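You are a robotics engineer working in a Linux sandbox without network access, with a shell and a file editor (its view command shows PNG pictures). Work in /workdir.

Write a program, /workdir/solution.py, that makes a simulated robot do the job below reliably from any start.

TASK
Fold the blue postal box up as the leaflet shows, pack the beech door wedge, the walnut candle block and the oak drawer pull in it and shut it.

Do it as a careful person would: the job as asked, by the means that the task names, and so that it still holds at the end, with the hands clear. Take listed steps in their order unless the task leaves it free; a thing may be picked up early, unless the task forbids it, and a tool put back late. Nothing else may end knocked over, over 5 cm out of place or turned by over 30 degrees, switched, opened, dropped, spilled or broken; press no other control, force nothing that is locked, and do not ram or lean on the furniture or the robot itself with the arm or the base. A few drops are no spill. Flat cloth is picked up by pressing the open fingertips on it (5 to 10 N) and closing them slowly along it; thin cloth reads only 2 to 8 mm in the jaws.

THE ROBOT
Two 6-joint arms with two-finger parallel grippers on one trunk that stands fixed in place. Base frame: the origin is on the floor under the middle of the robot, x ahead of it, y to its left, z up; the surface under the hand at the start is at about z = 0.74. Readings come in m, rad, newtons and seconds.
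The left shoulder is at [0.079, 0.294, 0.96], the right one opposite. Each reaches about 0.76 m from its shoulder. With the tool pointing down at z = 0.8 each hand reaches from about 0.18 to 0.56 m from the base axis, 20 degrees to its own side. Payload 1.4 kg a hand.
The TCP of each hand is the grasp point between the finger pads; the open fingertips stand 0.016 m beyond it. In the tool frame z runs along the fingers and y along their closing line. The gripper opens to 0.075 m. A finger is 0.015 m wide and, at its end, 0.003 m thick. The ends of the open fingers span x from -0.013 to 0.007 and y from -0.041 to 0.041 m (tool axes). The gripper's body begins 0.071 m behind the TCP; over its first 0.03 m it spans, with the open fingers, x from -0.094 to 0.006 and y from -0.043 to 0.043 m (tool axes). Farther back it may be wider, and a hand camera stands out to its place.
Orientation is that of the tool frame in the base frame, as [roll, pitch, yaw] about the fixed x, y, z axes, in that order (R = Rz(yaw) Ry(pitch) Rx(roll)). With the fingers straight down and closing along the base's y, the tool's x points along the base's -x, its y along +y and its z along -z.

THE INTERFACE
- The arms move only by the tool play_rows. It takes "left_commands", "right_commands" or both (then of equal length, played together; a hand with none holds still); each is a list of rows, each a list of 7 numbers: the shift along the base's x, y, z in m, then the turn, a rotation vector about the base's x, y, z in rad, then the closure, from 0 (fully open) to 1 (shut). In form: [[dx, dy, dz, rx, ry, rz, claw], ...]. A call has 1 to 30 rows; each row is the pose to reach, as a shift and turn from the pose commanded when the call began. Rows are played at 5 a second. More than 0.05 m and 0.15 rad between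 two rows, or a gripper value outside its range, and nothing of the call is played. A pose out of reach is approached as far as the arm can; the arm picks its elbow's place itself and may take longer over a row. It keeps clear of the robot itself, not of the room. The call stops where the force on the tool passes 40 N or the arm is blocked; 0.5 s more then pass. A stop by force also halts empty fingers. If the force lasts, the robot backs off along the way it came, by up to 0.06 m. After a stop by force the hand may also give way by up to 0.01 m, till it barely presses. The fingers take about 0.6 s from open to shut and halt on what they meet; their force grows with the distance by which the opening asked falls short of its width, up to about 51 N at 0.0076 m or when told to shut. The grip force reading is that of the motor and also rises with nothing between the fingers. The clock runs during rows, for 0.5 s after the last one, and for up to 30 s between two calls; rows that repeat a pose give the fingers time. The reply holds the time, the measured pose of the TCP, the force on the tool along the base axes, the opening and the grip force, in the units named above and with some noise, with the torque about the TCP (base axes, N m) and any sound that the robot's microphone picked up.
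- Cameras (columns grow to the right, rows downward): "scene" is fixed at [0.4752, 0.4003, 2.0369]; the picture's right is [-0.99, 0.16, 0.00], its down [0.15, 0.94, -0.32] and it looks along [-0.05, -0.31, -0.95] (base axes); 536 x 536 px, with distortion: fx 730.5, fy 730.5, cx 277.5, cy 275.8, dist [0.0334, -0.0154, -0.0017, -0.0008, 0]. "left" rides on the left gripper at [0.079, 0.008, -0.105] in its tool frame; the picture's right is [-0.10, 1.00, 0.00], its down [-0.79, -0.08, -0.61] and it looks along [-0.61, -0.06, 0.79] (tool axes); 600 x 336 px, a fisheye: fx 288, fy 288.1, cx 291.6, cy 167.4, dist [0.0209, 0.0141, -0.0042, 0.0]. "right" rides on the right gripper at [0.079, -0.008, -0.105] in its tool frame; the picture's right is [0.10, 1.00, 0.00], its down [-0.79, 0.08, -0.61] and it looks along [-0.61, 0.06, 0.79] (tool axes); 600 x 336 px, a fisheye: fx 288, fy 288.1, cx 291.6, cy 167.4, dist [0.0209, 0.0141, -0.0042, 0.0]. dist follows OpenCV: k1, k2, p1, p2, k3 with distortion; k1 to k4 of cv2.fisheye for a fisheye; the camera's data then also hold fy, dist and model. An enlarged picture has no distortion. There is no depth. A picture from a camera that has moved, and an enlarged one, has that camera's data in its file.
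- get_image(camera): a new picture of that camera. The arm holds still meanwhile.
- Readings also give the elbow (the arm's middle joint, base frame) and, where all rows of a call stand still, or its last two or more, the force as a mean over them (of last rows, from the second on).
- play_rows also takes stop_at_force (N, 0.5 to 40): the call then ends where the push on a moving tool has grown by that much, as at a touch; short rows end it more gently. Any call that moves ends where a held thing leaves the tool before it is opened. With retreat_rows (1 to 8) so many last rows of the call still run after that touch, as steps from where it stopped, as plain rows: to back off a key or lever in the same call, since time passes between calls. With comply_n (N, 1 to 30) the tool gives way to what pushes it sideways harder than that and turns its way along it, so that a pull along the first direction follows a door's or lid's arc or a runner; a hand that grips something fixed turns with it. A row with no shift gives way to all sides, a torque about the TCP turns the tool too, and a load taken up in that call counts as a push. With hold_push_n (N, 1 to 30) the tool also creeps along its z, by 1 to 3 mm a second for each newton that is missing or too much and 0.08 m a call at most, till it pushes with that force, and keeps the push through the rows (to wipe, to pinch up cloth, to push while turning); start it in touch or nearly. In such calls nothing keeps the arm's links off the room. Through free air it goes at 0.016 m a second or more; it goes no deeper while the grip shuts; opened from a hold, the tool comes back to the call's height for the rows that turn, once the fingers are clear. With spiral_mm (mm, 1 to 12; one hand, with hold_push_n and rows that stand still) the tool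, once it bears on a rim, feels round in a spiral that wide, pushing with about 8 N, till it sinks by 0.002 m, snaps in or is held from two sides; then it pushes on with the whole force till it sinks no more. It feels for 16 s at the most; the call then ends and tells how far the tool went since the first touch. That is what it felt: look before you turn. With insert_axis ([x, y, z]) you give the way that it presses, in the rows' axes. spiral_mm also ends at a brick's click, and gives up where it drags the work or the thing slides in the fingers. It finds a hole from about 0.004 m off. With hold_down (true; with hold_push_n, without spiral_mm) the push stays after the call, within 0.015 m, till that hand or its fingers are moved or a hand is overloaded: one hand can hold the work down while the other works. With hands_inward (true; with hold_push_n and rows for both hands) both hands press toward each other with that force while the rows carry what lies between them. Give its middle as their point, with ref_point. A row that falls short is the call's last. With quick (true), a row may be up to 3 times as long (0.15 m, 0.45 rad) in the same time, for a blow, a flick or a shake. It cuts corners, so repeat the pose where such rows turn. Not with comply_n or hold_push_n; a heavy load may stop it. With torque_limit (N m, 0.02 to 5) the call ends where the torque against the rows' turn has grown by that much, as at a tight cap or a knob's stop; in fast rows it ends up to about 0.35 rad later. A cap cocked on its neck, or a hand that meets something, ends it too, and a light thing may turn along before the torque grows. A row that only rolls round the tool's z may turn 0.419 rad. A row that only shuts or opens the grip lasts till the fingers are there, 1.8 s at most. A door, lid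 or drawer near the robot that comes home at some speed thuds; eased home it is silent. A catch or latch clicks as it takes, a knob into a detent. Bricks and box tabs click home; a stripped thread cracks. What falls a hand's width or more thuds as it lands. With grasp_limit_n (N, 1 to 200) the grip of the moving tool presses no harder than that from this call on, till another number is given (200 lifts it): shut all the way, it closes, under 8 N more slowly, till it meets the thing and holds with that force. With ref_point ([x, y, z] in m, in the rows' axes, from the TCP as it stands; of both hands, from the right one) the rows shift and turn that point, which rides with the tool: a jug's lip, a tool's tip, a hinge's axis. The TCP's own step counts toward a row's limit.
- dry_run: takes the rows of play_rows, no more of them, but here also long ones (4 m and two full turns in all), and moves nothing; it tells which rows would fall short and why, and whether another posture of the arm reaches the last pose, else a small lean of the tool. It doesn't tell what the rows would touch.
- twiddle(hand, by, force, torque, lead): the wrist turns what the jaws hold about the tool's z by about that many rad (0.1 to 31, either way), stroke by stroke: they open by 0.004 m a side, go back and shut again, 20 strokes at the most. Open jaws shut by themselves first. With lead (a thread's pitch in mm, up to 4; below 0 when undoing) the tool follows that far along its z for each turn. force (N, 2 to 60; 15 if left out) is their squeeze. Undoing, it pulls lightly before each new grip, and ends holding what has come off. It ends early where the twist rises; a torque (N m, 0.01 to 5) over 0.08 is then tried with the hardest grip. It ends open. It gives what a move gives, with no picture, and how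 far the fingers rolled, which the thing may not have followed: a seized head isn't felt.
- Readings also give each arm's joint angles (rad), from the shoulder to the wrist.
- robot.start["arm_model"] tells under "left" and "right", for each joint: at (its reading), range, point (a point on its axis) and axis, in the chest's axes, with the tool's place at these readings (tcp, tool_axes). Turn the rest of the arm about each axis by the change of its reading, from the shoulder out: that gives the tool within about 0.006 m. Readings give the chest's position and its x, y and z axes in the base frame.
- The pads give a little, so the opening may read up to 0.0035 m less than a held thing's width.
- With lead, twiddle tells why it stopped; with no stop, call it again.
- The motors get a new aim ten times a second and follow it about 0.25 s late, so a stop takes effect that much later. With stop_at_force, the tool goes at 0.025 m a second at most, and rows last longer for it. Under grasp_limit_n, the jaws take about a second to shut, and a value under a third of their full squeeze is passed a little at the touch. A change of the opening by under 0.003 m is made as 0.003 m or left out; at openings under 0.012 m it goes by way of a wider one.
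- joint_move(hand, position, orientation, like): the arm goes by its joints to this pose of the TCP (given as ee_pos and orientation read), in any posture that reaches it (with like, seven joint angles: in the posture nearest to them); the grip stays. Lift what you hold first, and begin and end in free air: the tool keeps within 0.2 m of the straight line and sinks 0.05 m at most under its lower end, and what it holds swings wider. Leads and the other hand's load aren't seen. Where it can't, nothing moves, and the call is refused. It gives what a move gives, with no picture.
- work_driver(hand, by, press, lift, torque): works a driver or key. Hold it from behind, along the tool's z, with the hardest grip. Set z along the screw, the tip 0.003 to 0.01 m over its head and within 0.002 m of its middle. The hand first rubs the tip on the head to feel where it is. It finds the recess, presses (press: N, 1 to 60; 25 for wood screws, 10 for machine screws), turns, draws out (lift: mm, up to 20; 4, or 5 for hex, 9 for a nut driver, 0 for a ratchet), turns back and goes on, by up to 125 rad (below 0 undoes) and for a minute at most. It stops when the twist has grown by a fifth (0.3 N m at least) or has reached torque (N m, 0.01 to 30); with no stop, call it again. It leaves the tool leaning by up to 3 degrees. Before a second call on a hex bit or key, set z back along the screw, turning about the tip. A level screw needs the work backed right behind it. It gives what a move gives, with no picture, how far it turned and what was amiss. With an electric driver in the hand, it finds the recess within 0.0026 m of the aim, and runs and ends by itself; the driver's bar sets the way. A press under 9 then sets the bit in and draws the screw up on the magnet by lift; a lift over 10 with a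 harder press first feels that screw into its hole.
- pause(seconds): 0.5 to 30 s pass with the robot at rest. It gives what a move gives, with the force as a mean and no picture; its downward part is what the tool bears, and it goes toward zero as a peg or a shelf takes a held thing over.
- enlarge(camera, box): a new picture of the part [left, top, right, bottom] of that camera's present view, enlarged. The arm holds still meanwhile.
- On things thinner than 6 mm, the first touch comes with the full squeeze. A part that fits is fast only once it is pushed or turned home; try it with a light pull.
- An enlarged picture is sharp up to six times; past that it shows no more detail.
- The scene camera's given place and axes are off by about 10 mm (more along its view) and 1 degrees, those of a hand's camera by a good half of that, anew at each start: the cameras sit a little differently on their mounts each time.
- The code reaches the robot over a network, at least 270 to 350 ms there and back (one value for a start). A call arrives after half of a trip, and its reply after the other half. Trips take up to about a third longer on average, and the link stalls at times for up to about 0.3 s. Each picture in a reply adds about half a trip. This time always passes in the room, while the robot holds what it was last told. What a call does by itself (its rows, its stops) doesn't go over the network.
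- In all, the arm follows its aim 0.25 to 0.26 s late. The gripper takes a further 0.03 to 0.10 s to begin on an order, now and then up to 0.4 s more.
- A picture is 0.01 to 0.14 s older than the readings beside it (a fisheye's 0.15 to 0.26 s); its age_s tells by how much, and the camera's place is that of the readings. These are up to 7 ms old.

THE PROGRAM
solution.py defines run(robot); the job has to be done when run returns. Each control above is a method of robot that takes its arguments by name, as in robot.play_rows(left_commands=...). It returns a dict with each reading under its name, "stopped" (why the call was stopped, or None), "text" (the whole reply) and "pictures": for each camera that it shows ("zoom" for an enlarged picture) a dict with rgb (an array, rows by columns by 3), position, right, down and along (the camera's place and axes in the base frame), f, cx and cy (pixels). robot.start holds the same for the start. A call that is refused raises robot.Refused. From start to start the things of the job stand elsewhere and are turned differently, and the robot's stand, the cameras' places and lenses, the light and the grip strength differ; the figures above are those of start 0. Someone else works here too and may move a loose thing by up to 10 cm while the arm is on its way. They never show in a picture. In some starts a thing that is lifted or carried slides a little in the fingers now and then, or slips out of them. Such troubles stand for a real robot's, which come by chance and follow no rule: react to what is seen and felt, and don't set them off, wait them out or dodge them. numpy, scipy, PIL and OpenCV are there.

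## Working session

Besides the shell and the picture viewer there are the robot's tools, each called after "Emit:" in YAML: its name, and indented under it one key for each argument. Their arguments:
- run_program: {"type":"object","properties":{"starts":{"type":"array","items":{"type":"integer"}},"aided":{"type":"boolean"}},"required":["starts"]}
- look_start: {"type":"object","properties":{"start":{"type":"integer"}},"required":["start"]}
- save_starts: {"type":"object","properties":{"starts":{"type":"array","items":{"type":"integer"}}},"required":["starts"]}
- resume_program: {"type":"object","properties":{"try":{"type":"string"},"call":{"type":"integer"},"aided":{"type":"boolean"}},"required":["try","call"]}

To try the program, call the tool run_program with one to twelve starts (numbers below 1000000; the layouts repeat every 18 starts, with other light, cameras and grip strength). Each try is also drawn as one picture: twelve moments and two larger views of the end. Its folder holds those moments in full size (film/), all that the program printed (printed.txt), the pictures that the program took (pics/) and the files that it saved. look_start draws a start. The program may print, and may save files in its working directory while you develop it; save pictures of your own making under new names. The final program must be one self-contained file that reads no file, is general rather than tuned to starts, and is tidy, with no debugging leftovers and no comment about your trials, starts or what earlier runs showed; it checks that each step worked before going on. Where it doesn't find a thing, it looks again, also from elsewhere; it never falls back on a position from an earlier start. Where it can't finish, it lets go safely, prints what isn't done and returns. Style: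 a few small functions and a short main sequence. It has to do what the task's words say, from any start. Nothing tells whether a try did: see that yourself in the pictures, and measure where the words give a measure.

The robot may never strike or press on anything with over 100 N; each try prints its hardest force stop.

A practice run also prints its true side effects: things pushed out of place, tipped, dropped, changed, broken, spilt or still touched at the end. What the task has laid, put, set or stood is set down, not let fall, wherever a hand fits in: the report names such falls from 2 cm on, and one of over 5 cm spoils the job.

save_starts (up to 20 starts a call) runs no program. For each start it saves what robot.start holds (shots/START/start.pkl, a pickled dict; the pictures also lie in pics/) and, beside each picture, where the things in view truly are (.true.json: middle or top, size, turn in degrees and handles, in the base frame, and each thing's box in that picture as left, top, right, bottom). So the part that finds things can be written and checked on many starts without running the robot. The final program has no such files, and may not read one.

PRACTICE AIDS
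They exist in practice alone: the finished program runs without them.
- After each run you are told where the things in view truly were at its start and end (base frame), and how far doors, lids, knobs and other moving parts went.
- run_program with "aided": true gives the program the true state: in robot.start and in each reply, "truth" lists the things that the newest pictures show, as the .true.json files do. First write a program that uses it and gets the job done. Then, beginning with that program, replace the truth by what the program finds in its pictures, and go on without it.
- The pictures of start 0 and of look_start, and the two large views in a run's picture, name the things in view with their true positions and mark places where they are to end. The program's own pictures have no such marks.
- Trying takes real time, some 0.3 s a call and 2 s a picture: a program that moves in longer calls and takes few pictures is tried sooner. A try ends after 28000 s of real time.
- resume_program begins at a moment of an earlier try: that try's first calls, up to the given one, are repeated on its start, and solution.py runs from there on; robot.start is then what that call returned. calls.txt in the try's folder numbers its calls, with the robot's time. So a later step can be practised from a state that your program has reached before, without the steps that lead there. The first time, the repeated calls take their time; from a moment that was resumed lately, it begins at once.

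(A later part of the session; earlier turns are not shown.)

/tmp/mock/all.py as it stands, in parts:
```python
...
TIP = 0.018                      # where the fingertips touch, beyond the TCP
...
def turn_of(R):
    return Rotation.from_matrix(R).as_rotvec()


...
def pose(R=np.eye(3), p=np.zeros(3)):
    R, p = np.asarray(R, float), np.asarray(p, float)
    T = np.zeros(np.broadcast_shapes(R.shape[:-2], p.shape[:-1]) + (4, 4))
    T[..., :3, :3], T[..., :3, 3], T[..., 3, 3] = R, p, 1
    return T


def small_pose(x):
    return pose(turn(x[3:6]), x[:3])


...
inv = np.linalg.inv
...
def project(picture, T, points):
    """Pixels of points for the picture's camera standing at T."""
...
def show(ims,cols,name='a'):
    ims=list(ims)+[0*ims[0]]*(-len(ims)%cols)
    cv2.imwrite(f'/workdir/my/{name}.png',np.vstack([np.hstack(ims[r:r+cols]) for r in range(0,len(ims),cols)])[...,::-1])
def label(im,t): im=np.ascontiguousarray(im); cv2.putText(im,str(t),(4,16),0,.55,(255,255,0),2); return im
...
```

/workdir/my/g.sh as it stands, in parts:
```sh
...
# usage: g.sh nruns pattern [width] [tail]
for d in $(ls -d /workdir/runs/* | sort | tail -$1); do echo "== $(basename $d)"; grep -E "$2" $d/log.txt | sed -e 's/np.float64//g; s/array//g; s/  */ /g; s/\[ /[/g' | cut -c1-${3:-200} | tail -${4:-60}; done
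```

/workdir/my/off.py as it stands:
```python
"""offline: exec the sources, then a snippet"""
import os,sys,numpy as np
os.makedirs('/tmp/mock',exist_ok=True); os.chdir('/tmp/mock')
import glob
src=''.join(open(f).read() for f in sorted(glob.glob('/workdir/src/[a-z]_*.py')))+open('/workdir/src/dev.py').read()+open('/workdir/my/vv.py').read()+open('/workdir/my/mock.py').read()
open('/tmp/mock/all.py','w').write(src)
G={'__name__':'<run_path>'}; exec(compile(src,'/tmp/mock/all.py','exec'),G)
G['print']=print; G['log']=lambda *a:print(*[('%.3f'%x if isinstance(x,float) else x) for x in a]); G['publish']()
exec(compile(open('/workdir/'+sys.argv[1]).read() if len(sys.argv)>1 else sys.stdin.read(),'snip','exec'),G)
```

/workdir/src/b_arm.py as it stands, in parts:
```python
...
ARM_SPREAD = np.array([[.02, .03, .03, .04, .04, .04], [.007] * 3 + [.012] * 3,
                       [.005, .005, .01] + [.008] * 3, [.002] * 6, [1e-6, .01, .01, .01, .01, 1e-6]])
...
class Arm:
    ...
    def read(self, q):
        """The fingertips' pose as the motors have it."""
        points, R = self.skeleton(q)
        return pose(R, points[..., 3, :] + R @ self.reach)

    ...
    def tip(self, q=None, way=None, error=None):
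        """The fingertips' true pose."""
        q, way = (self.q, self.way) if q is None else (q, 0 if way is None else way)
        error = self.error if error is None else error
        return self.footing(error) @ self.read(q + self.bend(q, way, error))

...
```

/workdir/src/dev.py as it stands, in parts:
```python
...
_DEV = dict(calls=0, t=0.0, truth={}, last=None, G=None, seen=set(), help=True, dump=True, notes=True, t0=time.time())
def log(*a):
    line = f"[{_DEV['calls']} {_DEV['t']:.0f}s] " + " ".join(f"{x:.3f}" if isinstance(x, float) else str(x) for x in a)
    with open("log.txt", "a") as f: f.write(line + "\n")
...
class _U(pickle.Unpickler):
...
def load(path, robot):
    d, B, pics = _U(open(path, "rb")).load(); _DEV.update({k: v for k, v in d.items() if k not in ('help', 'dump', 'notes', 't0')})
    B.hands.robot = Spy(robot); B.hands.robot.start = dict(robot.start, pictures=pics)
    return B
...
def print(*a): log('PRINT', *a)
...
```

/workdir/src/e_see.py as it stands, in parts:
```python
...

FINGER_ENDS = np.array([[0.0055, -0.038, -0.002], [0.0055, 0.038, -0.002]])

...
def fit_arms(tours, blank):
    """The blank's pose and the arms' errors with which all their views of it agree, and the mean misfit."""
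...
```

```bash
cd /workdir; python3 my/nipstat.py 056 "4<=r['rest']<45" | cut -c1-90
```

```text
1 flap 30 G10 i1 t-0.0 f0.36 p0 a 30 100 101 57 w 67 41 41 d -2 -2 -2 -2 
0 flap 8 G10 i5 t-0.1 f0.33 p0 a 9 62 28 w 67 56 d -2 -2 -2 
0 flap 29 G12 i5 t-0.1 f0.33 p0 a 28 100 100 56 w 67 40 40 d -3 -3 -3 -3 
1 flap 9 G15 i3 t-0.0 f0.36 p0 a 9 61 30 w 69 51 d -2 1 1 
12 side- 31 G10 i1 t+0.9 f0.45 p15 a 31 92 134 80 w 71 43 16 d 0 0 0 2 
2 side+ 39 G10 i1 t-0.1 f0.43 p0 a 44 99 137 82 w 63 42 16 d -3 -3 -3 -3 
3 side- 29 G10 i1 t+0.2 f0.44 p0 a 28 75 69 36 w 65 47 40 d -3 -1 6 9 
3 side+ 7 G10 i1 t-0.9 f0.38 p30 a 7 46 18 w 63 58 d -1 0 -1 
3 side+ 37 G10 i1 t-0.9 f0.38 p30 a 39 94 125 60 w 63 41 15 d 0 0 2 -1 
7 side- 9 G10 i1 t+0.9 f0.42 p15 a 8 48 20 w 69 55 d -2 -1 2 
12 side- 22 G10 i3 t+0.9 f0.45 p15 a 22 62 30 w 67 50 d -2 3 4 
4 side- 20 G10 i3 t+1.0 f0.38 p30 a 22 60 29 w 71 50 d -1 4 6 
4 side+ 4 G10 i3 t-0.4 f0.34 p0 a 6 7 7 w 64 52 d -2 0 0 
4 side+ 17 G10 i3 t-0.5 f0.34 p0 a 18 53 23 w 61 48 d -1 2 2 
4 side+ 27 G10 i3 t-0.5 f0.34 p0 a 27 65 66 36 w 63 44 41 d -2 1 11 11 
0 side- 8 G10 i5 t+0.5 f0.40 p0 a 9 44 18 w 70 55 d -2 8 10 
1 side+ 7 G10 i5 t+0.5 f0.40 p0 a 7 50 21 w 67 61 d -2 -2 -1 
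12 side+ 27 G10 i5 t-0.8 f0.38 p-30 a 28 71 70 37 w 63 47 43 d -1 0 3 4 
2 side+ 10 G10 i5 t-0.1 f0.43 p0 a 9 51 22 w 67 56 d -2 -1 -1 
3 side- 8 G10 i5 t+0.2 f0.44 p0 a 7 46 19 w 66 54 d -3 1 1 
7 side+ 6 G10 i5 t-0.5 f0.33 p0 a 7 50 20 w 65 60 d -1 -1 -1 
7 side+ 30 G10 i5 t-0.5 f0.33 p0 a 30 89 131 81 w 63 42 14 d -2 -2 -2 -2 
9 side+ 31 G10 i5 t-0.9 f0.23 p30 a 32 90 133 81 w 64 44 15 d -1 -1 -1 -1 
9 side- 32 G10 i5 t+1.0 f0.41 p30 a 32 96 135 66 w 72 45 18 d 0 0 1 1 
0 side- 29 G12 i1 t+0.5 f0.39 p0 a 30 79 110 65 w 70 46 15 d -2 2 8 10 
0 side+ 8 G12 i1 t-0.6 f0.36 p0 a 8 34 12 w 75 55 d 0 1 13 
12 side+ 6 G12 i1 t-0.8 f0.38 p-30 a 6 46 19 w 63 58 d -1 -1 -2 
2 side- 4 G12 i1 t+0.5 f0.48 p0 a 7 46 19 w 69 57 d -2 -1 -1 
4 side+ 22 G12 i1 t-0.5 f0.34 p0 a 23 60 27 w 63 47 d -2 0 0 
7 side- 31 G12 i1 t+0.9 f0.42 p15 a 40 94 135 81 w 63 42 13 d -2 -2 -2 1 
1 side+ 30 G12 i3 t+0.5 f0.40 p0 a 31 90 131 81 w 68 43 16 d -2 -1 -1 -1 
1 side- 7 G12 i3 t+0.0 f0.35 p0 a 8 50 21 w 70 56 d -2 -1 -1 STOP
12 side+ 36 G12 i3 t-0.8 f0.38 p-30 a 37 90 122 72 w 72 45 18 d 0 -2 -2 -2 STOP
12 side- 8 G12 i3 t+0.9 f0.45 p15 a 8 50 21 w 70 60 d -1 0 1 
3 side- 37 G12 i3 t+0.2 f0.44 p0 a 42 99 137 84 w 63 40 16 d -1 -2 -2 -1 
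3 side+ 28 G12 i3 t-0.9 f0.38 p30 a 27 73 63 36 w 62 48 43 d 0 0 7 9 STOP
7 side+ 21 G12 i3 t-0.5 f0.33 p0 a 21 64 30 w 65 50 d -2 0 0 
9 side+ 21 G12 i3 t-0.9 f0.23 p30 a 22 66 31 w 64 53 d -2 -2 -2 
0 side- 18 G12 i5 t+0.5 f0.40 p0 a 19 59 28 w 72 54 d -1 8 14 
4 side- 29 G12 i5 t+1.0 f0.38 p30 a 40 89 112 68 w 61 44 24 d -1 -1 3 -3 
7 side- 21 G12 i5 t+0.9 f0.42 p15 a 21 65 30 w 67 53 d 0 0 3 
1 side- 21 G15 i1 t+0.1 f0.35 p0 a 21 68 34 w 70 51 d -3 1 1 
12 side+ 18 G15 i1 t-0.8 f0.38 p-30 a 19 61 28 w 72 52 d -1 -2 -2 STOP
4 side+ 36 G15 i1 t-0.5 f0.34 p0 a 36 87 118 69 w 61 40 13 d -1 -1 -1 -1 
9 side+ 6 G15 i1 t-0.9 f0.23 p30 a 8 49 21 w 66 55 d -2 -2 -2 
0 side+ 23 G15 i3 t-0.5 f0.33 p0 a 24 65 31 w 64 47 d -1 3 3 
1 side+ 22 G15 i3 t+0.5 f0.40 p0 a 21 62 30 w 68 50 d -2 4 4 
2 side- 19 G15 i3 t+0.5 f0.48 p0 a 20 60 27 w 67 51 d -3 1 1 
2 side- 28 G15 i3 t+0.5 f0.49 p0 a 37 91 136 81 w 63 43 12 d -3 -3 -3 -3 
3 side+ 19 G15 i3 t-0.9 f0.38 p30 a 19 60 27 w 64 50 d -1 0 0 
4 side- 8 G15 i3 t+1.0 f0.38 p30 a 10 48 20 w 69 55 d -2 1 2 
9 side- 8 G15 i3 t+1.0 f0.42 p30 a 9 48 22 w 70 57 d -2 1 2 
9 side- 21 G15 i3 t+1.0 f0.42 p30 a 23 66 31 w 71 52 d -2 1 5 
0 side+ 12 G15 i5 t-0.5 f0.34 p0 a 12 54 24 w 66 56 d -2 -1 0 
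0 side+ 32 G15 i5 t-0.5 f0.33 p0 a 32 92 135 81 w 65 42 15 d -1 -1 -1 -2 
1 side- 33 G15 i5 t+0.0 f0.35 p0 a 34 90 125 74 w 71 44 17 d -2 -1 -1 0 STOP
2 side+ 22 G15 i5 t-0.0 f0.43 p0 a 22 80 38 w 68 48 d -3 -3 -2 
3 side- 19 G15 i5 t+0.2 f0.44 p0 a 19 60 28 w 66 50 d -3 1 1 
4 side+ 7 G15 i5 t-0.4 f0.34 p0 a 8 42 18 w 64 51 d 0 4 4 
1 wing+ 7 G10 i1 t-0.9 f0.28 p15 a 8 57 26 w 64 56 d -1 -1 -2 
1 wing+ 24 G10 i1 t-0.9 f0.28 p15 a 26 94 46 w 65 41 d -2 -2 -6 
0 wing+ 25 G10 i3 t-0.9 f0.26 p15 a 25 92 46 w 66 42 d -6 -6 -6 
1 wing- 44 G10 i3 t+1.0 f0.45 p30 a 58 110 168 99 w 63 43 12 d -1 -1 -1 -1 
0 wing- 27 G15 i1 t+0.8 f0.34 p15 a 26 76 115 66 w 70 43 10 d -1 4 12 16 STOP
0 wing+ 8 G15 i1 t-0.9 f0.26 p15 a 8 52 24 w 65 50 d -1 4 4 
1 wing- 22 G15 i3 t+1.0 f0.45 p30 a 24 91 44 w 71 46 d -5 -5 -4 
0 wing- 6 G15 i5 t+0.8 f0.34 p15 a 9 55 26 w 68 51 d -1 5 7 
1 wing- 6 G15 i5 t+1.0 f0.45 p30 a 7 50 22 w 69 55 d -6 -6 0 
```

```bash
cd /workdir; cat > my/p.sh <<'E'
#!/bin/bash
# usage: p.sh dir from to [width] [exclude]
awk -v a=$2 -v b=$3 '{c=substr($1,2)+0} c>=a && c<=b' /workdir/runs/$1/log.txt | grep -Ev "${5:-route|joint_move}" | sed -e 's/np.float64//g; s/array//g; s/  */ /g; s/\[ /[/g; s/ [0-9]*s\]/]/; s/\.0, 0)/)/; s/the force on the tool passed its limit at/force/; s/(the readings.*//; s/share //' | cut -c1-${4:-170}
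E
chmod +x my/p.sh; grep -n "NIP side+" runs/056_start0/log.txt | head -3; my/p.sh 056_start0 68 84; for s in 1 12 3; do grep -B1 -A1 "stopped" runs/056_start$s/log.txt | sed -e 's/  */ /g; s/the force on the tool passed its limit at/force/; s/(the readings.*//' | cut -c1-150 | head -7; done
```

```text
96:[95 209s] NIP side+ 1 15 4 toward -0.54 far 0.33 pitch 0
103:[101 220s] NIP side+ -1 12 4 toward -0.52 far 0.35 pitch 0
110:[107 230s] NIP side+ 1 12 2 toward -0.51 far 0.34 pitch 0
[68] at [-101 1 27] off [-2 1 -1] flex [-2 2 -2] [0 0 0] F [0 0 -3] w73 side-=65 box=(294, -41, 153)
[71] look 0.26 0.6s moved 13 err -0.2 0.7 0.1 | 
[71] NIP side- 65 12 1 toward 0.50 far 0.38 pitch 0
[72] TEXT ['stopped in row 16 (right hand): force 40 N 
[72] at [-75 3 0] off [-2 3 -2] flex [-2 3 -2] [1 1 0] F [0 1 4] w70 box=(295, -41, 153)
[73] at [-54 4 2] off [0 4 -6] flex [-4 0 -1] [0 1 0] F [-4 -2 20] w37 side-=135 backE-=-1 frontE-=-1
[75] at [-77 1 24] off [-2 1 -4] flex [-1 2 -6] [1 0 0] F [1 0 -3] w73 side-=81
[79] look 0.30 0.3s moved 2 err 0.4 2.5 0.3 | 
[80] plan ['side+'] -1 
[80] SLIDE from [0.281 -0.047 152.494] to [0.36 0. 176.496]
[80] plan ['floor'] 0.020 right p[-92. 40. 84.] cam 90 lean 0 to -180
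[80 177s] NIP side- 7 12 3 toward 0.04 far 0.35 pitch 0
[81 181s] TEXT ['stopped in row 12 (right hand): force 40 N 
[81 181s] at [-109 3 1] off [-7 3 -1] flex [-7 3 -1] [0 0 0] F [ 0 -1 4] w70 box=(382, -148, 100.0, 0)
--
[91 204s] NIP side- 33 15 5 toward 0.04 far 0.35 pitch 0
[92 209s] TEXT ['stopped in row 12 (right hand): force 40 N 
[92 209s] at [-99 2 0] off [-5 2 -1] flex [-5 2 -1] [0 0 0] F [0 0 4] w71 box=(383, -148, 101.0, 0)
[56 114s] NIP side+ 18 15 1 toward -0.81 far 0.38 pitch -30
[57 118s] TEXT ['stopped in row 12 (right hand): force 40 N 
[57 118s] at [110 -37 3] off [10 3 -2] flex [10 3 -2] [ 1 -1 0] F [-1 1 4] w72 box=(513, -245, 163.0, 0)
--
[69 157s] NIP side+ 36 12 3 toward -0.80 far 0.38 pitch -30
[70 162s] TEXT ['stopped in row 13 (right hand): force 40 N 
[70 162s] at [101 -36 3] off [ 9 4 -2] flex [ 9 4 -2] [ 1 -1 0] F [-1 1 5] w72 box=(515, -246, 163.0, 0)
[98 236s] at [93 6 13] off [ 1 6 -8] flex [1 2 4] [ 0 -1 0] F [ 5 -1 26] w48 side+=73
[99 237s] TEXT ['stopped in row 3 (left hand): force 40 N 
[99 237s] at [96 3 18] off [23 3 9] flex [23 3 9] [ 1 -2 -1] F [0 0 1] w43 side+=63 box=(437, -10, 124.0, 0)
```

```bash
cd /workdir; my/p.sh 056_start0 91 112; my/p.sh 056_start0 160 178; my/p.sh 056_start3 95 99;  grep -c "stopped" runs/056_start*/log.txt | tr '\n' ' '
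```

```text
[92] look 0.62 0.1s moved 3 err -0.8 -0.1 0.1 | backE+=1 box=(372, 8, 177)
[92] slid [-0.32 -2.749 -0.044]
[92] plan ['side+'] 0.019 right p[99. 40. 58.] cam 90 lean 0 to -180
[95] look 0.65 0.1s moved 2 err 1.3 -0.9 0.2 | 
[95] NIP side+ 1 15 4 toward -0.54 far 0.33 pitch 0
[96] TEXT ["right hand out of reach, approached as far as the arm can: row 10 (row 10: the arm would meet the robot's body; short by 0.004 m and 0.017 rad)"]
[96] at [111 44 -1] off [9 4 -3] flex [8 0 3] [0 0 0] F [-2 0 12] w74 
[97] at [102 44 8] off [2 4 -6] flex [4 4 0] [1 3 -1] F [6 5 10] w59 box=(369, 8, 177)
[98] at [106 18 52] off [1 -22 24] flex [2 -23 25] [-3 3 0] F [-2 -1 -3] w75 box=(368, 9, 177)
[101] look 0.65 0.4s moved 3 err 1.1 -0.3 0.1 | 
[101] NIP side+ -1 12 4 toward -0.52 far 0.35 pitch 0
[102] TEXT ["right hand out of reach, approached as far as the arm can: row 7 (row 7: the arm would meet the robot's body; short by 0.007 m and 0.017 rad)"]
[102] at [109 44 0] off [7 4 -2] flex [6 0 4] [0 0 0] F [-3 -2 11] w75 
[103] at [103 44 8] off [3 4 -6] flex [5 4 0] [1 3 -1] F [6 6 10] w58 side+=1 box=(366, 9, 177)
[104] at [106 20 55] off [1 -20 27] flex [2 -22 28] [-3 4 0] F [-1 1 -4] w75 box=(365, 10, 177)
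[107] look 0.65 0.4s moved 3 err 0.5 -0.8 0.0 | 
[107] NIP side+ 1 12 2 toward -0.51 far 0.34 pitch 0
[108] TEXT ["right hand out of reach, approached as far as the arm can: row 6 (row 6: the arm would meet the robot's body; short by 0.007 m and 0.017 rad)"]
[108] at [111 43 -1] off [9 3 -2] flex [7 -1 4] [0 0 0] F [0 3 9] w75 
[109] at [101 41 8] off [1 1 -5] flex [1 0 0] [1 4 -1] F [7 8 8] w57 box=(363, 12, 177)
[110] at [90 11 57] off [-15 -29 29] flex [-17 -32 32] [-4 7 0] F [-1 1 -4] w75 side-=80 box=(367, 13, 177)
[160] look 0.53 0.4s moved 2 err -1.4 -3.9 0.2 | 
[160] NIP side+ 2 12 4 toward -0.57 far 0.37 pitch 0
[161] TEXT ["left hand out of reach, approached as far as the arm can: row 6 (row 6: the arm would meet the robot's body; short by 0.007 m and 0.017 rad)"]
[161] at [113 40 -2] off [11 0 -3] flex [10 3 4] [0 0 0] F [0 -1 8] w75 
[162] at [104 40 7] off [4 0 -7] flex [6 1 0] [-1 4 0] F [8 -7 9] w56 box=(354, 22, 176)
[163] at [102 58 64] off [-2 18 36] flex [-2 19 39] [1 5 0] F [1 0 -5] w75 box=(357, 21, 176)
[166] look 0.54 0.4s moved 3 err -0.6 -3.0 0.2 | 
[166] NIP side+ 2 12 2 toward -0.57 far 0.37 pitch 0
[167] TEXT ["left hand out of reach, approached as far as the arm can: row 6 (row 6: the arm would meet the robot's body; short by 0.006 m and 0.017 rad)"]
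[167] at [112 37 -2] off [9 -3 -3] flex [7 0 4] [0 0 0] F [0 0 6] w74 
[168] at [104 39 7] off [3 -1 -7] flex [4 -1 0] [-2 4 0] F [7 -6 9] w57 box=(357, 20, 176)
[169] at [89 61 63] off [-16 21 35] flex [-17 23 38] [2 7 -1] F [0 0 -3] w75 box=(360, 18, 176)
[172] look 0.55 0.4s moved 7 err -1.4 -2.7 0.1 | 
[172] NIP side+ 1 12 6 toward -0.56 far 0.37 pitch 0
[173] at [109 37 -5] off [6 -3 -6] flex [7 -1 0] [-1 -1 -1] F [10 1 29] w65 box=(359, 18, 176)
[174] at [104 37 7] off [1 -3 -6] flex [5 -3 1] [-1 -1 -1] F [10 -2 25] w63 side+=27 box=(359, 19, 177)
[175] at [111 41 28] off [2 1 0] flex [3 0 -2] [0 -1 0] F [0 -1 -5] w75 side+=8
[177] look 0.58 0.4s moved 3 err 0.1 -1.4 -0.0 | 
[177] NIP side+ 8 12 1 toward -0.55 far 0.36 pitch 0
[178] TEXT ["left hand out of reach, approached as far as the arm can: row 8 (row 8: the arm would meet the robot's body; short by 0.008 m and 0.017 rad)"]
[178] at [113 37 -2] off [11 -3 -4] flex [9 0 3] [0 0 0] F [1 -1 12] w75 
[96] look 0.62 0.3s moved 1 err 0.3 0.6 0.1 | 
[96] NIP side+ 28 12 3 toward -0.93 far 0.38 pitch 30
[97] at [104 6 -3] off [7 6 -7] flex [1 0 4] [-1 0 1] F [4 -1 28] w62 
[98] at [93 6 13] off [1 6 -8] flex [1 2 4] [0 -1 0] F [5 -1 26] w48 side+=73
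[99] TEXT ['stopped in row 3 (left hand): force 40 N 
[99] at [96 3 18] off [23 3 9] flex [23 3 9] [1 -2 -1] F [0 0 1] w43 side+=63 box=(437, -10, 124)
runs/056_start0/log.txt:4 runs/056_start1/log.txt:3 runs/056_start12/log.txt:2 runs/056_start2/log.txt:0 runs/056_start3/log.txt:1 runs/056_start4/log.txt:1 runs/056_start7/log.txt:0 runs/056_start9/log.txt:0 
```

```bash
cd /workdir; my/p.sh 056_start2 95 190 160 'route|joint_move|  at ' | head -32; my/p.sh 056_start2 690 706 170
```

```text
[95] CHECKPOINT 1 call 95 real 341 side+=82 side-=81 backE-=-1 frontE-=-1 box=(456, -26, 140)
[95] STEP 2 folding the ears in
[95] plan ['front ear+'] 0.018 left p[86. -112. 75.] cam 89 lean 0 to 89 HOLD p[0. 110. 3.] cam 0 lean 12 to 90
[98] look 0.64 0.1s moved 1 err 0.5 0.2 -0.1 | 
[107] look 0.65 0.2s moved 3 err -2.7 -1.3 -0.0 frontE+:+3 | 
[107] plan ['back ear+'] 0.017 left p[86. 112. 75.] cam -89 lean 0 to -89 HOLD p[-60. 270. 4.] cam 24 lean 12 to 180
[110] look 0.65 0.1s moved 3 err 0.2 -1.5 -0.0 | 
[119] look 0.79 0.2s moved 2 err -0.9 0.4 -0.1 | 
[119] plan ['back ear-'] 0.004 right p[-87. 122. 75.] cam 90 lean 0 to -180 HOLD p[0. -110. 4.] cam 49 lean 12 to 0
[119] SLIDE from [0.457 -0.024 139.269] to [0.44 0. 175.272]
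[119] plan ['floor'] 0.020 left p[93. -40. 84.] cam -90 lean 0 to -180
[122] look 0.74 0.1s moved 1 err -0.1 1.1 -0.0 | 
[129] look 0.78 0.1s moved 9 err -0.4 1.6 -0.0 | side+=83 box=(433, -2, 175)
[129] slid [5.348 2.619 -0.615]
[129] plan ['back ear-'] 0.020 right p[-87. 122. 75.] cam 90 lean 0 to -180 HOLD p[-0. -110. 4.] cam 24 lean 12 to -90
[132] look 0.56 0.1s moved 1 err 0.4 1.0 -0.1 | 
[141] look 0.63 0.2s moved 1 err -0.6 0.9 -0.1 | 
[141] plan ['back ear-'] 0.019 right p[-89. 122. 75.] cam 94 lean 0 to -180 HOLD p[0. -110. 4.] cam 24 lean 12 to -90
[144] look 0.53 0.1s moved 1 err -1.1 1.5 -0.2 frontE+:+3 | 
[153] look 0.62 0.2s moved 1 err -0.2 1.5 -0.1 | 
[153] plan ['front ear-'] -1 
[153] SLIDE from [0.434 -0.002 174.521] to [0.4 -0.03 174.521]
[153] plan ['floor'] 0.020 right p[90. -0. 84.] cam 90 lean 0 to -180
[156] look 0.75 0.1s moved 1 err 0.0 0.1 -0.1 | 
[163] look 0.78 0.1s moved 5 err -0.1 2.4 0.1 | box=(395, -32, 175)
[163] slid [4.022 2.378 0.331]
[163] plan ['front ear-'] 0.018 left p[-87. -122. 75.] cam -91 lean 0 to -180 HOLD p[-0. 110. 4.] cam -47 lean 12 to 90
[166] look 0.58 0.1s moved 1 err -1.1 0.9 0.0 | 
[175] look 0.66 0.2s moved 1 err -0.2 0.2 0.1 | 
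[175] plan ['front ear-'] 0.018 left p[-88. -122. 75.] cam -91 lean 0 to -180 HOLD p[0. 110. 4.] cam -47 lean 12 to 90
[178] look 0.60 0.1s moved 1 err -0.7 1.4 0.1 | 
[187] look 0.66 0.2s moved 2 err -0.6 -0.4 0.1 | 
[691] at [-41 -75 73] off [1 6 -2] flex [2 5 -5] [1 0 0] F [-2 1 -2] w20 
[694] look 0.64 0.3s moved 0 err -1.1 -1.5 0.1 | 
[694] plan ['front ear-'] 0.019 left p[-87. -122. 75.] cam -91 lean 0 to -180 HOLD p[0. 110. 4.] cam -47 lean 12 to 90
[697] look 0.55 0.1s moved 0 err -1.4 -1.1 0.1 | 
[699] at [-82 -119 31] off [5 4 -1] flex [5 4 1] [0 0 0] F [0 1 3] w30 frontE-=-4
[701] at [-73 -30 36] off [3 6 4] flex [3 5 3] [1 0 -1] F [-9 3 -1] w3 frontE-=-1
[703] at [-40 -76 74] off [2 5 -1] flex [3 5 -4] [0 -1 0] F [1 0 -4] w20 
[706] look 0.65 0.3s moved 1 err -1.0 -1.7 0.1 | 
[706] PRINT a panel doesn't stay up
[706] FAILED folding the ears in
```

```bash
cd /workdir; my/p.sh 056_start4 36 44 200 'route|sight|item|spot|leaflet'; grep "STEP 2" runs/056_start4/log.txt;  my/p.sh 056_start4 129 160 170 | head -24
```

```text
[38] fit 159.873 155 [0.349 0.227 -2.91 ] 37.572 [93 94 95 98 100 101 102 103 104 151]
[38] PRINT the views of the blank don't agree
[214 542s] STEP 2 folding the ears in
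[129] look 0.55 0.2s moved 6 err -0.5 -0.3 -0.2 | side-=90 box=(346, 184, -160)
[130] plan ['side+'] 0.009 left p[99. 40. 60.] cam -90 lean 15 to 90
[135] LOOK 0.22 0.1s moved 164 err -7.5 -0.1 -1.8 side-:+23 | side-=70 box=(240, 85, -147)
[135] PRINT the box has been moved
[139] look 0.62 0.0s moved 0 err 0.3 0.0 0.0 | 
[139] plan ['side-'] 0.017 left p[-99. 40. 60.] cam -90 lean 15 to 90
[143] LOOK 0.39 0.1s moved 7 err -0.3 -7.6 0.0 | 
[143] NIP side- 70 12 3 toward 0.36 far 0.33 pitch 15
[144] at [-70 46 -5] off [-1 6 -8] flex [-2 5 -3] [2 1 0] F [-3 5 19] w61 backE+=1 side-=78 backE-=-5 box=(242, 86, -147)
[145] at [-55 44 -5] off [-3 4 -15] flex [-7 4 -8] [1 1 0] F [-5 1 22] w40 side-=137 backE-=-9 frontE-=-5
[147] at [-72 41 31] off [-1 1 1] flex [0 0 0] [0 0 0] F [1 3 -4] w74 side-=82 backE-=-8 frontE-=0
[149] LOOK 0.48 0.2s moved 7 err -1.5 -5.4 -0.5 side-:+4 | 
[150] plan ['side+'] -1 
[150] SLIDE from [0.229 0.09 -146.2 ] to [0.36 0.06 -170.202]
[150] plan ['floor'] 0.020 left p[-91. 40. 84.] cam -90 lean 0 to -180
[154] look 0.34 0.1s moved 5 err -4.4 -0.5 -0.1 | 
```

```bash
cd /workdir; my/p.sh 056_start2 132 153 150 'route|plan'; my/p.sh 056_start4 76 82 200 'route|sight|item|spot|leaflet'; my/p.sh 056_start4 118 135 170 zzz
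```

```text
[132] look 0.56 0.1s moved 1 err 0.4 1.0 -0.1 | 
[134] at [-92 124 43] off [-5 2 11] flex [-7 2 14] [1 2 0] F [-1 1 6] w30 side-=70 backE-=-5
[136] at [-68 39 32] off [7 3 0] flex [7 4 -2] [1 -1 0] F [-1 0 -2] w4 back=-1 side-=81 backE-=-1
[138] at [-42 79 77] off [0 -1 2] flex [1 0 0] [0 0 0] F [2 0 -3] w19 lid=1
[141] look 0.63 0.2s moved 1 err -0.6 0.9 -0.1 | 
[144] look 0.53 0.1s moved 1 err -1.1 1.5 -0.2 frontE+:+3 | 
[146] at [-88 119 32] off [1 -4 0] flex [0 -4 2] [0 0 1] F [0 -1 2] w30 
[148] at [-69 36 31] off [6 0 -1] flex [6 0 -3] [0 0 3] F [-6 -3 0] w5 back=0 lid=0? side-=89 backE-=156 box=(433, -3, 175)
[150] at [-41 78 75] off [2 -3 0] flex [2 -2 -3] [0 0 0] F [-1 -1 -4] w20 backE+=93 side-=77 backE-=91
[153] look 0.62 0.2s moved 1 err -0.2 1.5 -0.1 | 
[153] SLIDE from [0.434 -0.002 174.521] to [0.4 -0.03 174.521]
[80] fit 150.822 155 [0.349 0.224 -2.908] 36.523 [19 21 63 65 83 86 87 93 97 100 151]
[118] at [-68 -16 4] off [-14 24 -7] flex [-20 23 1] [6 3 -1] F [-9 1 22] w40 side-=113 backE-=-23
[120] at [-74 -40 30] off [0 0 -1] flex [1 -1 -3] [0 0 0] F [1 0 -4] w73 side-=70 backE-=-10 box=(350, 192, -160)
[122] LOOK 0.60 0.2s moved 3 err 0.1 -5.8 -0.1 | 
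[122] NIP side- 70 10 1 toward 0.89 far 0.33 pitch 30
[123] at [-83 -17 -4] off [-15 23 -8] flex [-16 20 -1] [5 4 0] F [-4 0 22] w63 side-=66 box=(350, 187, -160)
[124] at [-67 -16 4] off [-15 24 -7] flex [-21 23 1] [6 4 0] F [-8 1 21] w41 side-=111 backE-=-21
[126] TEXT ['stopped in row 2 (left hand): force 40 N 
[126] at [-63 -24 15] off [8 16 -16] flex [8 16 -16] [4 16 0] F [-3 6 4] w58 side-=88 backE-=-10 box=(347, 185, -160)
[127] joint_move left
[129] look 0.55 0.2s moved 6 err -0.5 -0.3 -0.2 | side-=90 box=(346, 184, -160)
[130] plan ['side+'] 0.009 left p[99. 40. 60.] cam -90 lean 15 to 90
[130] route 0 0.744 0.000
[132] joint_move right
[135] LOOK 0.22 0.1s moved 164 err -7.5 -0.1 -1.8 side-:+23 | side-=70 box=(240, 85, -147)
[135] PRINT the box has been moved
```

```bash
cd /workdir; my/p.sh 056_start9 100 120 150 | head -14; my/p.sh 056_start3 104 110 150;  grep -n "side-=6[0-9]" runs/056_start3/log.txt | tail -3 | sed -e 's/  */ /g' | cut -c1-150; python3 my/off.py <<'E'
for f in sorted(glob.glob('/workdir/runs/056_start4/tours*'))+glob.glob('/workdir/runs/056_start12/tours*'):
    tours,blank=_U(open(f,'rb')).load()
    FINGER_ENDS[:,1]=[-.039,.039]; _DEV['dump']=False
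    T,err,m=fit_arms(tours,blank)
    for (arm,(sights,pic,px)),e in zip(tours.items(),err):
        for q,way,seen,root in sights:
            off=inv(seen)@inv(T)@arm.tip(q,way,e)@arm.mount@small_pose(e[2]); sd=np.sqrt(np.diag(inv(root.T@root)))
            if np.abs(root@np.r_[off[:3,3],turn_of(off[:3,:3])]).max()>3: print(arm.side,(off[:3,3]*1e3).round(0),np.degrees(turn_of(off[:3,:3])).round(1),'sd',(sd[:3]*1e3).round(1),np.degrees(sd[3:]).round(1),'cam',(seen[:3,3]*1e3).round())
E
```

```text
[100] at [-79 10 2] off [-12 10 -3] flex [-14 6 6] [3 5 2] F [-3 -2 23] w63 front=0 side-=61 backE-=-7 box=(340, -192, -145)
[101] at [-63 10 6] off [-11 10 -5] flex [-17 8 3] [3 4 0] F [-8 -1 20] w40 side-=102 backE-=-1
[103] at [-72 1 30] off [-2 1 -1] flex [-1 1 -2] [0 0 0] F [0 2 -4] w74 side-=69 box=(329, -195, -144)
[105] look 0.47 0.2s moved 14 err 0.0 -0.8 0.1 | 
[105] NIP side- 70 15 5 toward 0.98 far 0.37 pitch 30
[106] at [-78 10 2] off [-9 10 -3] flex [-13 5 6] [2 4 2] F [-3 -5 22] w62 side-=60 backE-=-7 box=(324, -192, -146)
[107] at [-61 9 6] off [-9 9 -5] flex [-14 6 3] [3 3 0] F [-7 -1 22] w38 side-=104 backE-=-1
[109] at [-72 0 32] off [0 0 1] flex [0 -1 0] [0 0 0] F [0 0 -2] w74 side-=68 box=(313, -194, -146)
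[111] look 0.45 0.2s moved 17 err -0.6 -0.6 0.3 | 
[112] plan ['side-'] 0.002 right p[-99. 40. 61.] cam -90 lean 30 to 90
[112] SLIDE from [0.308 -0.196 -146.221] to [0.34 -0.15 177.803]
[112] plan ['floor'] -1 
[112] PRINT the hands have no room
[116] look 0.80 0.0s moved 2 err 0.4 -0.8 0.1 | 
[104] look 0.56 0.3s moved 11 err 0.1 -0.4 0.1 | 
[104] NIP side+ 37 10 1 toward -0.93 far 0.38 pitch 30
[105] at [100 6 -5] off [9 6 -10] flex [1 1 2] [0 -1 0] F [4 2 27] w63 side+=39 backE+=-3
[106] at [81 6 9] off [-4 6 -10] flex [-6 2 2] [1 1 -1] F [4 -1 26] w41 side+=94 backE+=-2
[107] at [70 8 4] off [1 8 -6] flex [2 4 8] [3 -2 0] F [4 -1 30] w15 side+=125 box=(437, -14, 122)
[109] at [98 3 28] off [-2 3 -3] flex [-2 3 -4] [2 0 0] F [-2 0 -4] w73 side+=60 backE+=-1 box=(437, -11, 123)
177:[201 532s] at [-43 -79 76] off [0 1 1] flex [ 0 1 -1] [0 0 0] F [ 0 0 -4] w19 side-=67 frontE-=88
179:[204 534s] CHECKPOINT 2 call 204 real 760 side+=82? backE+=91 frontE+=92 side-=67 backE-=92 frontE-=88 box=(390, -33, -170.0, 0)
196:[223 571s] at [ -15 -144 50] off [ 3 13 4] flex [ 5 10 2] [ 2 -1 0] F [ 0 -2 -4] w41 front=14 rim=35 inner=4 side-=68
fit 145.755 155 [ 0.348  0.227 -2.908] 38.263 [ 93  95  98 100 101 102 103 104]
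left [2. 0. 0.] [ 0.  -0.5 -0.1] sd [1.  2.2 0.9] [0.5 0.2 0.2] cam [ 41. 265. 247.]
left [-33.   3. -12.] [0.1 8.9 4.6] sd [4.7 3.7 1.2] [0.8 1.  0.3] cam [ 42. 124. 167.]
left [-46. -97.   6.] [-9.6  5.5 10.2] sd [3.1 5.6 4.5] [0.8 0.8 0.4] cam [-127.   -5.  241.]
fit 139.896 155 [ 0.348  0.225 -2.905] 34.954 [ 19  21  63  65  83  86  87  93  97 100]
left [ 6. -1. 19.] [-0.1 -0.1 -0. ] sd [0.6 0.9 0.5] [0.2 0.1 0.1] cam [-16. 307. 229.]
left [-0. -0. 11.] [0.1 0.1 0.5] sd [0.7 0.7 0.5] [0.2 0.1 0.1] cam [ 73. 104. 234.]
left [-6. -2.  1.] [-0.1 -0.1 -0.2] sd [0.8 0.7 0.6] [0.1 0.2 0.1] cam [253. 280. 192.]
left [-12.   0.  -1.] [ 0.1 -1.  -0.1] sd [0.7 0.6 0.6] [0.1 0.1 0.1] cam [ 39. 342. 193.]
left [ 1.  3. -0.] [-0.1 -0.   0. ] sd [1.  0.8 0.6] [0.2 0.2 0.1] cam [ 73. 174. 219.]
fit 89.284 155 [ 0.518 -0.242  2.842] 46.615 [133 135 136 137 138]
right [-127.  -47.    2.] [-7.  17.4  6.3] sd [9.2 4.7 7.3] [0.7 1.4 0.4] cam [ 349. -316.  170.]
```

```bash
cd /workdir; sed -i 's/\[\[0.0055, -0.038, -0.002\], \[0.0055, 0.038, -0.002\]\]/[[0.0055, -0.039, -0.002], [0.0055, 0.039, -0.002]]/' src/e_see.py; my/p.sh 056_start4 0 80 60 'route|item|spot|leaflet' | tr '\n' ' '; python3 my/off.py <<'E'
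_DEV['dump']=False
fs=sorted(glob.glob('/workdir/runs/056_start4/tours*'))
tours,blank=_U(open(fs[1],'rb')).load()
L=[a for a in tours if a.side=='left'][0]; s,pic,px=tours[L]
print(px-project(pic,L.mount,FINGER_ENDS))
for k in range(len(s)):
    print(k,s[k][0].round(2),end=' '); fit_arms({**tours,L:(s[:k]+s[k+1:],pic,px)},blank)
import json
from PIL import Image
d='/workdir/runs/056_start4/pics/'
fs=sorted(glob.glob(d+'*_left.png'))[1:19]
show([label(cv2.resize(np.array(Image.open(f).convert('RGB')),(300,168)),f[-12:-9]) for f in fs],4)
E
```

```text
[0] STEP 0 finding the things [7] sight 333 289 0.114 [9] sight 257 225 0.104 [11] sight 163 147 0.118 [13] sight 165 114 0.130 [15] sight 163 145 0.129 [17] sight 312 179 0.136 [19] sight 130 68 0.206 [21] sight 169 51 0.137 [24] sight 134 112 0.207 [26] sight 213 149 0.099 [28] sight 237 122 0.109 [30] sight 157 119 0.067 [32] sight 206 168 0.131 [34] sight 302 210 0.142 [36] sight 238 164 0.088 [38] sight 333 288 0.112 [38] fit 159.873 155 [0.349 0.227 -2.91 ] 37.572 [93 94 95 9 [38] PRINT the views of the blank don't agree [46] sight 333 288 0.124 [49] sight 293 177 0.097 [51] sight 129 116 0.136 [53] sight 146 80 0.445 [55] sight 171 143 0.135 [57] sight 334 216 0.134 [59] sight 202 175 0.116 [61] sight 229 184 0.086 [63] sight 200 155 0.102 [66] sight 119 89 0.139 [68] sight 137 98 0.179 [70] sight 292 197 0.193 [72] sight 260 162 0.137 [74] sight 239 142 0.130 [76] sight 239 189 0.118 [78] sight 209 154 0.120 [80] sight 333 288 0.112 [80] fit 150.822 155 [0.349 0.224 -2.908] 36.523 [19 21 63 6 [[ 7.093 -2.699]
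 [11.303 -2.016]]
0 [ 1.07  0.96  1.14  1.1   2.19 -1.81] fit 114.444 149 [ 0.348  0.226 -2.906] 23.779 [19 21 77 81 87 91 94]
1 [ 0.09  0.88  1.11  1.24  0.86 -1.42] fit 118.243 149 [ 0.347  0.226 -2.904] 27.156 [ 3 20 21 27 71 77 88 89]
2 [ 0.67  0.4   2.1   1.2   2.09 -1.04] fit 134.083 149 [ 0.345  0.225 -2.901] 36.819 [19 21 25 27 65 77 87 91 93 94]
3 [0.35 0.63 1.66 1.11 1.3  0.86] fit 114.769 149 [ 0.346  0.225 -2.902] 35.745 [19 20 21 65 87 91 94]
4 [1.15 0.56 1.47 1.04 1.94 1.7 ] fit 123.585 149 [ 0.347  0.226 -2.904] 38.635 [19 20 21 63 65 83 87 91]
5 [0.7  1.01 0.77 1.21 1.59 1.82] fit 71.357 149 [ 0.346  0.227 -2.903] 9.706 [20 70 77]
6 [0.52 0.19 2.02 0.66 1.78 1.66] fit 125.581 149 [ 0.346  0.226 -2.903] 36.117 [19 21 25 27 65 79 83 93]
```

View /workdir/my/a.png

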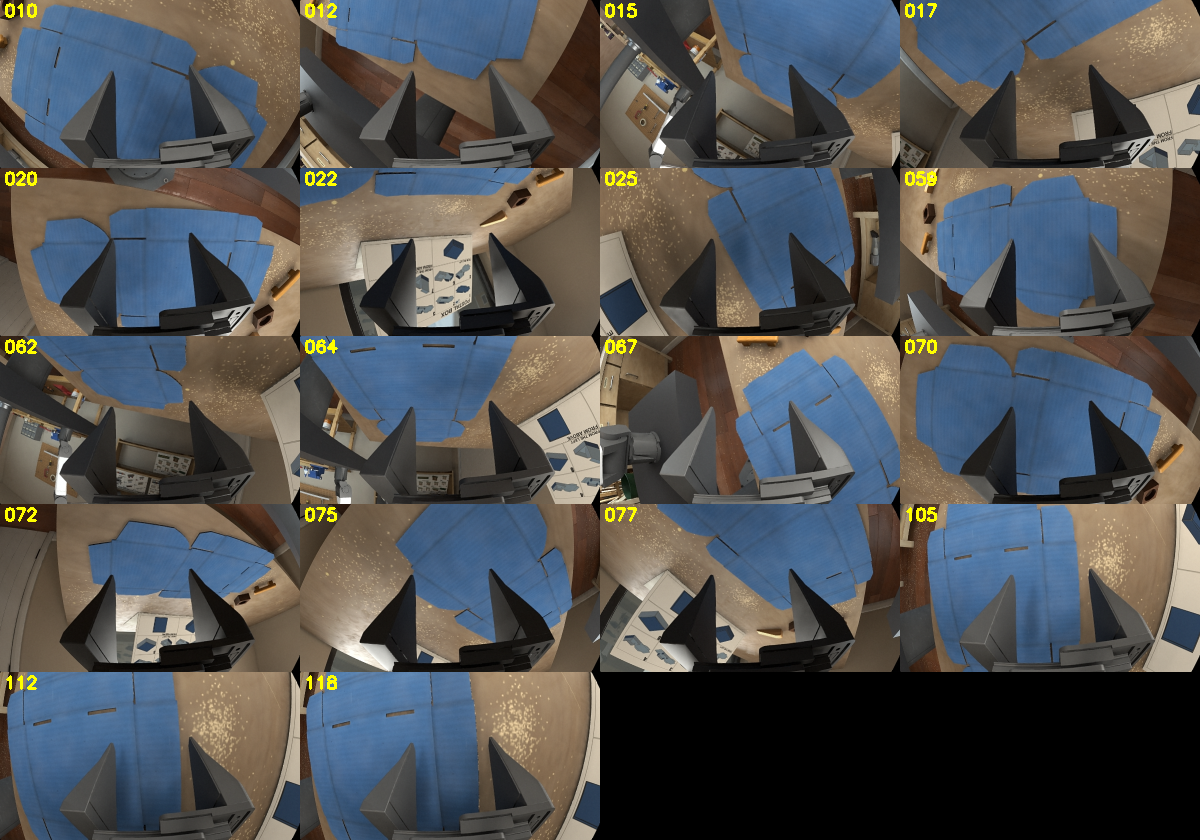

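```bash
cd /workdir; python3 my/off.py <<'E'
_DEV['dump']=False
for s in (0,4,12):
  d,B,pics=_U(open('/workdir/runs/056_start%d/ck_0.pkl'%s,'rb')).load()
  for a in B.hands.arms:
    r=d['last']; T=a.read(a.q)@pose(p=-TIP*Z)
    print(s,a.side,((T[:3,3]-r[a.side+'_ee_pos'])*1e3).round(1),(a.links*1e3).round(1),round(a.crook,3),(a.reach*1e3).round(1))
    if s==4: print((a.error/ARM_SPREAD).round(1).tolist())
fs=sorted(glob.glob('/workdir/runs/056_start4/tours*'))
t1,blank=_U(open(fs[0],'rb')).load(); t2,blank=_U(open(fs[1],'rb')).load()
L=[a for a in t1 if a.side=='left'][0]; L2=[a for a in t2 if a.side=='left'][0]
T,err,m=fit_arms(t1,blank); print((err[0]/ARM_SPREAD).round(1).tolist())
for q,way,seen,root in t1[L][0]+t2[L2][0]:
    e=err[0]; P=L.tip(q,way,e)@L.mount@small_pose(e[2]); S=T@seen
    print(q.round(2),way.astype(int),((S[:3,3]-P[:3,3])*1e3).round(0),np.degrees(turn_of(S[:3,:3]@P[:3,:3].T)).round(1))
E
```

```text
Traceback (most recent call last):
  File "/workdir/my/off.py", line 9, in <module>
    exec(compile(open('/workdir/'+sys.argv[1]).read() if len(sys.argv)>1 else sys.stdin.read(),'snip','exec'),G)
    ~~~~^^^^^^^^^^^^^^^^^^^^^^^^^^^^^^^^^^^^^^^^^^^^^^^^^^^^^^^^^^^^^^^^^^^^^^^^^^^^^^^^^^^^^^^^^^^^^^^^^^^^^^^^
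  File "snip", line 6, in <module>
KeyError: 'left_ee_pos'
```

```bash
cd /workdir; ls; wc -l src/*.py; cat b.sh; ls runs | tail -20
```

```text
b.sh
build.sh
my
pics
runs
shots
solution.py
src
src_old
src_old2
start0
   105 src/a_base.py
   149 src/b_arm.py
    60 src/c_cam.py
   108 src/d_box.py
   145 src/dev.py
   300 src/e_see.py
   161 src/f_move.py
    61 src/g_shape.py
   172 src/h_plan.py
   200 src/i_bench.py
    93 src/j_setup.py
   333 src/k_fold.py
   201 src/l_pack.py
   134 src/m_lid.py
    36 src/n_main.py
  2258 total
#!/bin/bash
# usage: b.sh 'python statement(s) for main(robot)'
cd /workdir; cat src/[a-z]_*.py src/dev.py > solution.py; printf 'def main(robot):\n    %s\n' "$1" >> solution.py
python3 -c "
import runpy; runpy.run_path('solution.py')" && python3 -m pyflakes solution.py 2>/dev/null | grep -v "redefinition\|imported but" | head
045_start6
046_start6
047_start6
048_start6
049_start6
050_start6
051_start6
052_start6
055_start0
055_start1
055_start12
055_start7
056_start0
056_start1
056_start12
056_start2
056_start3
056_start4
056_start7
056_start9
```

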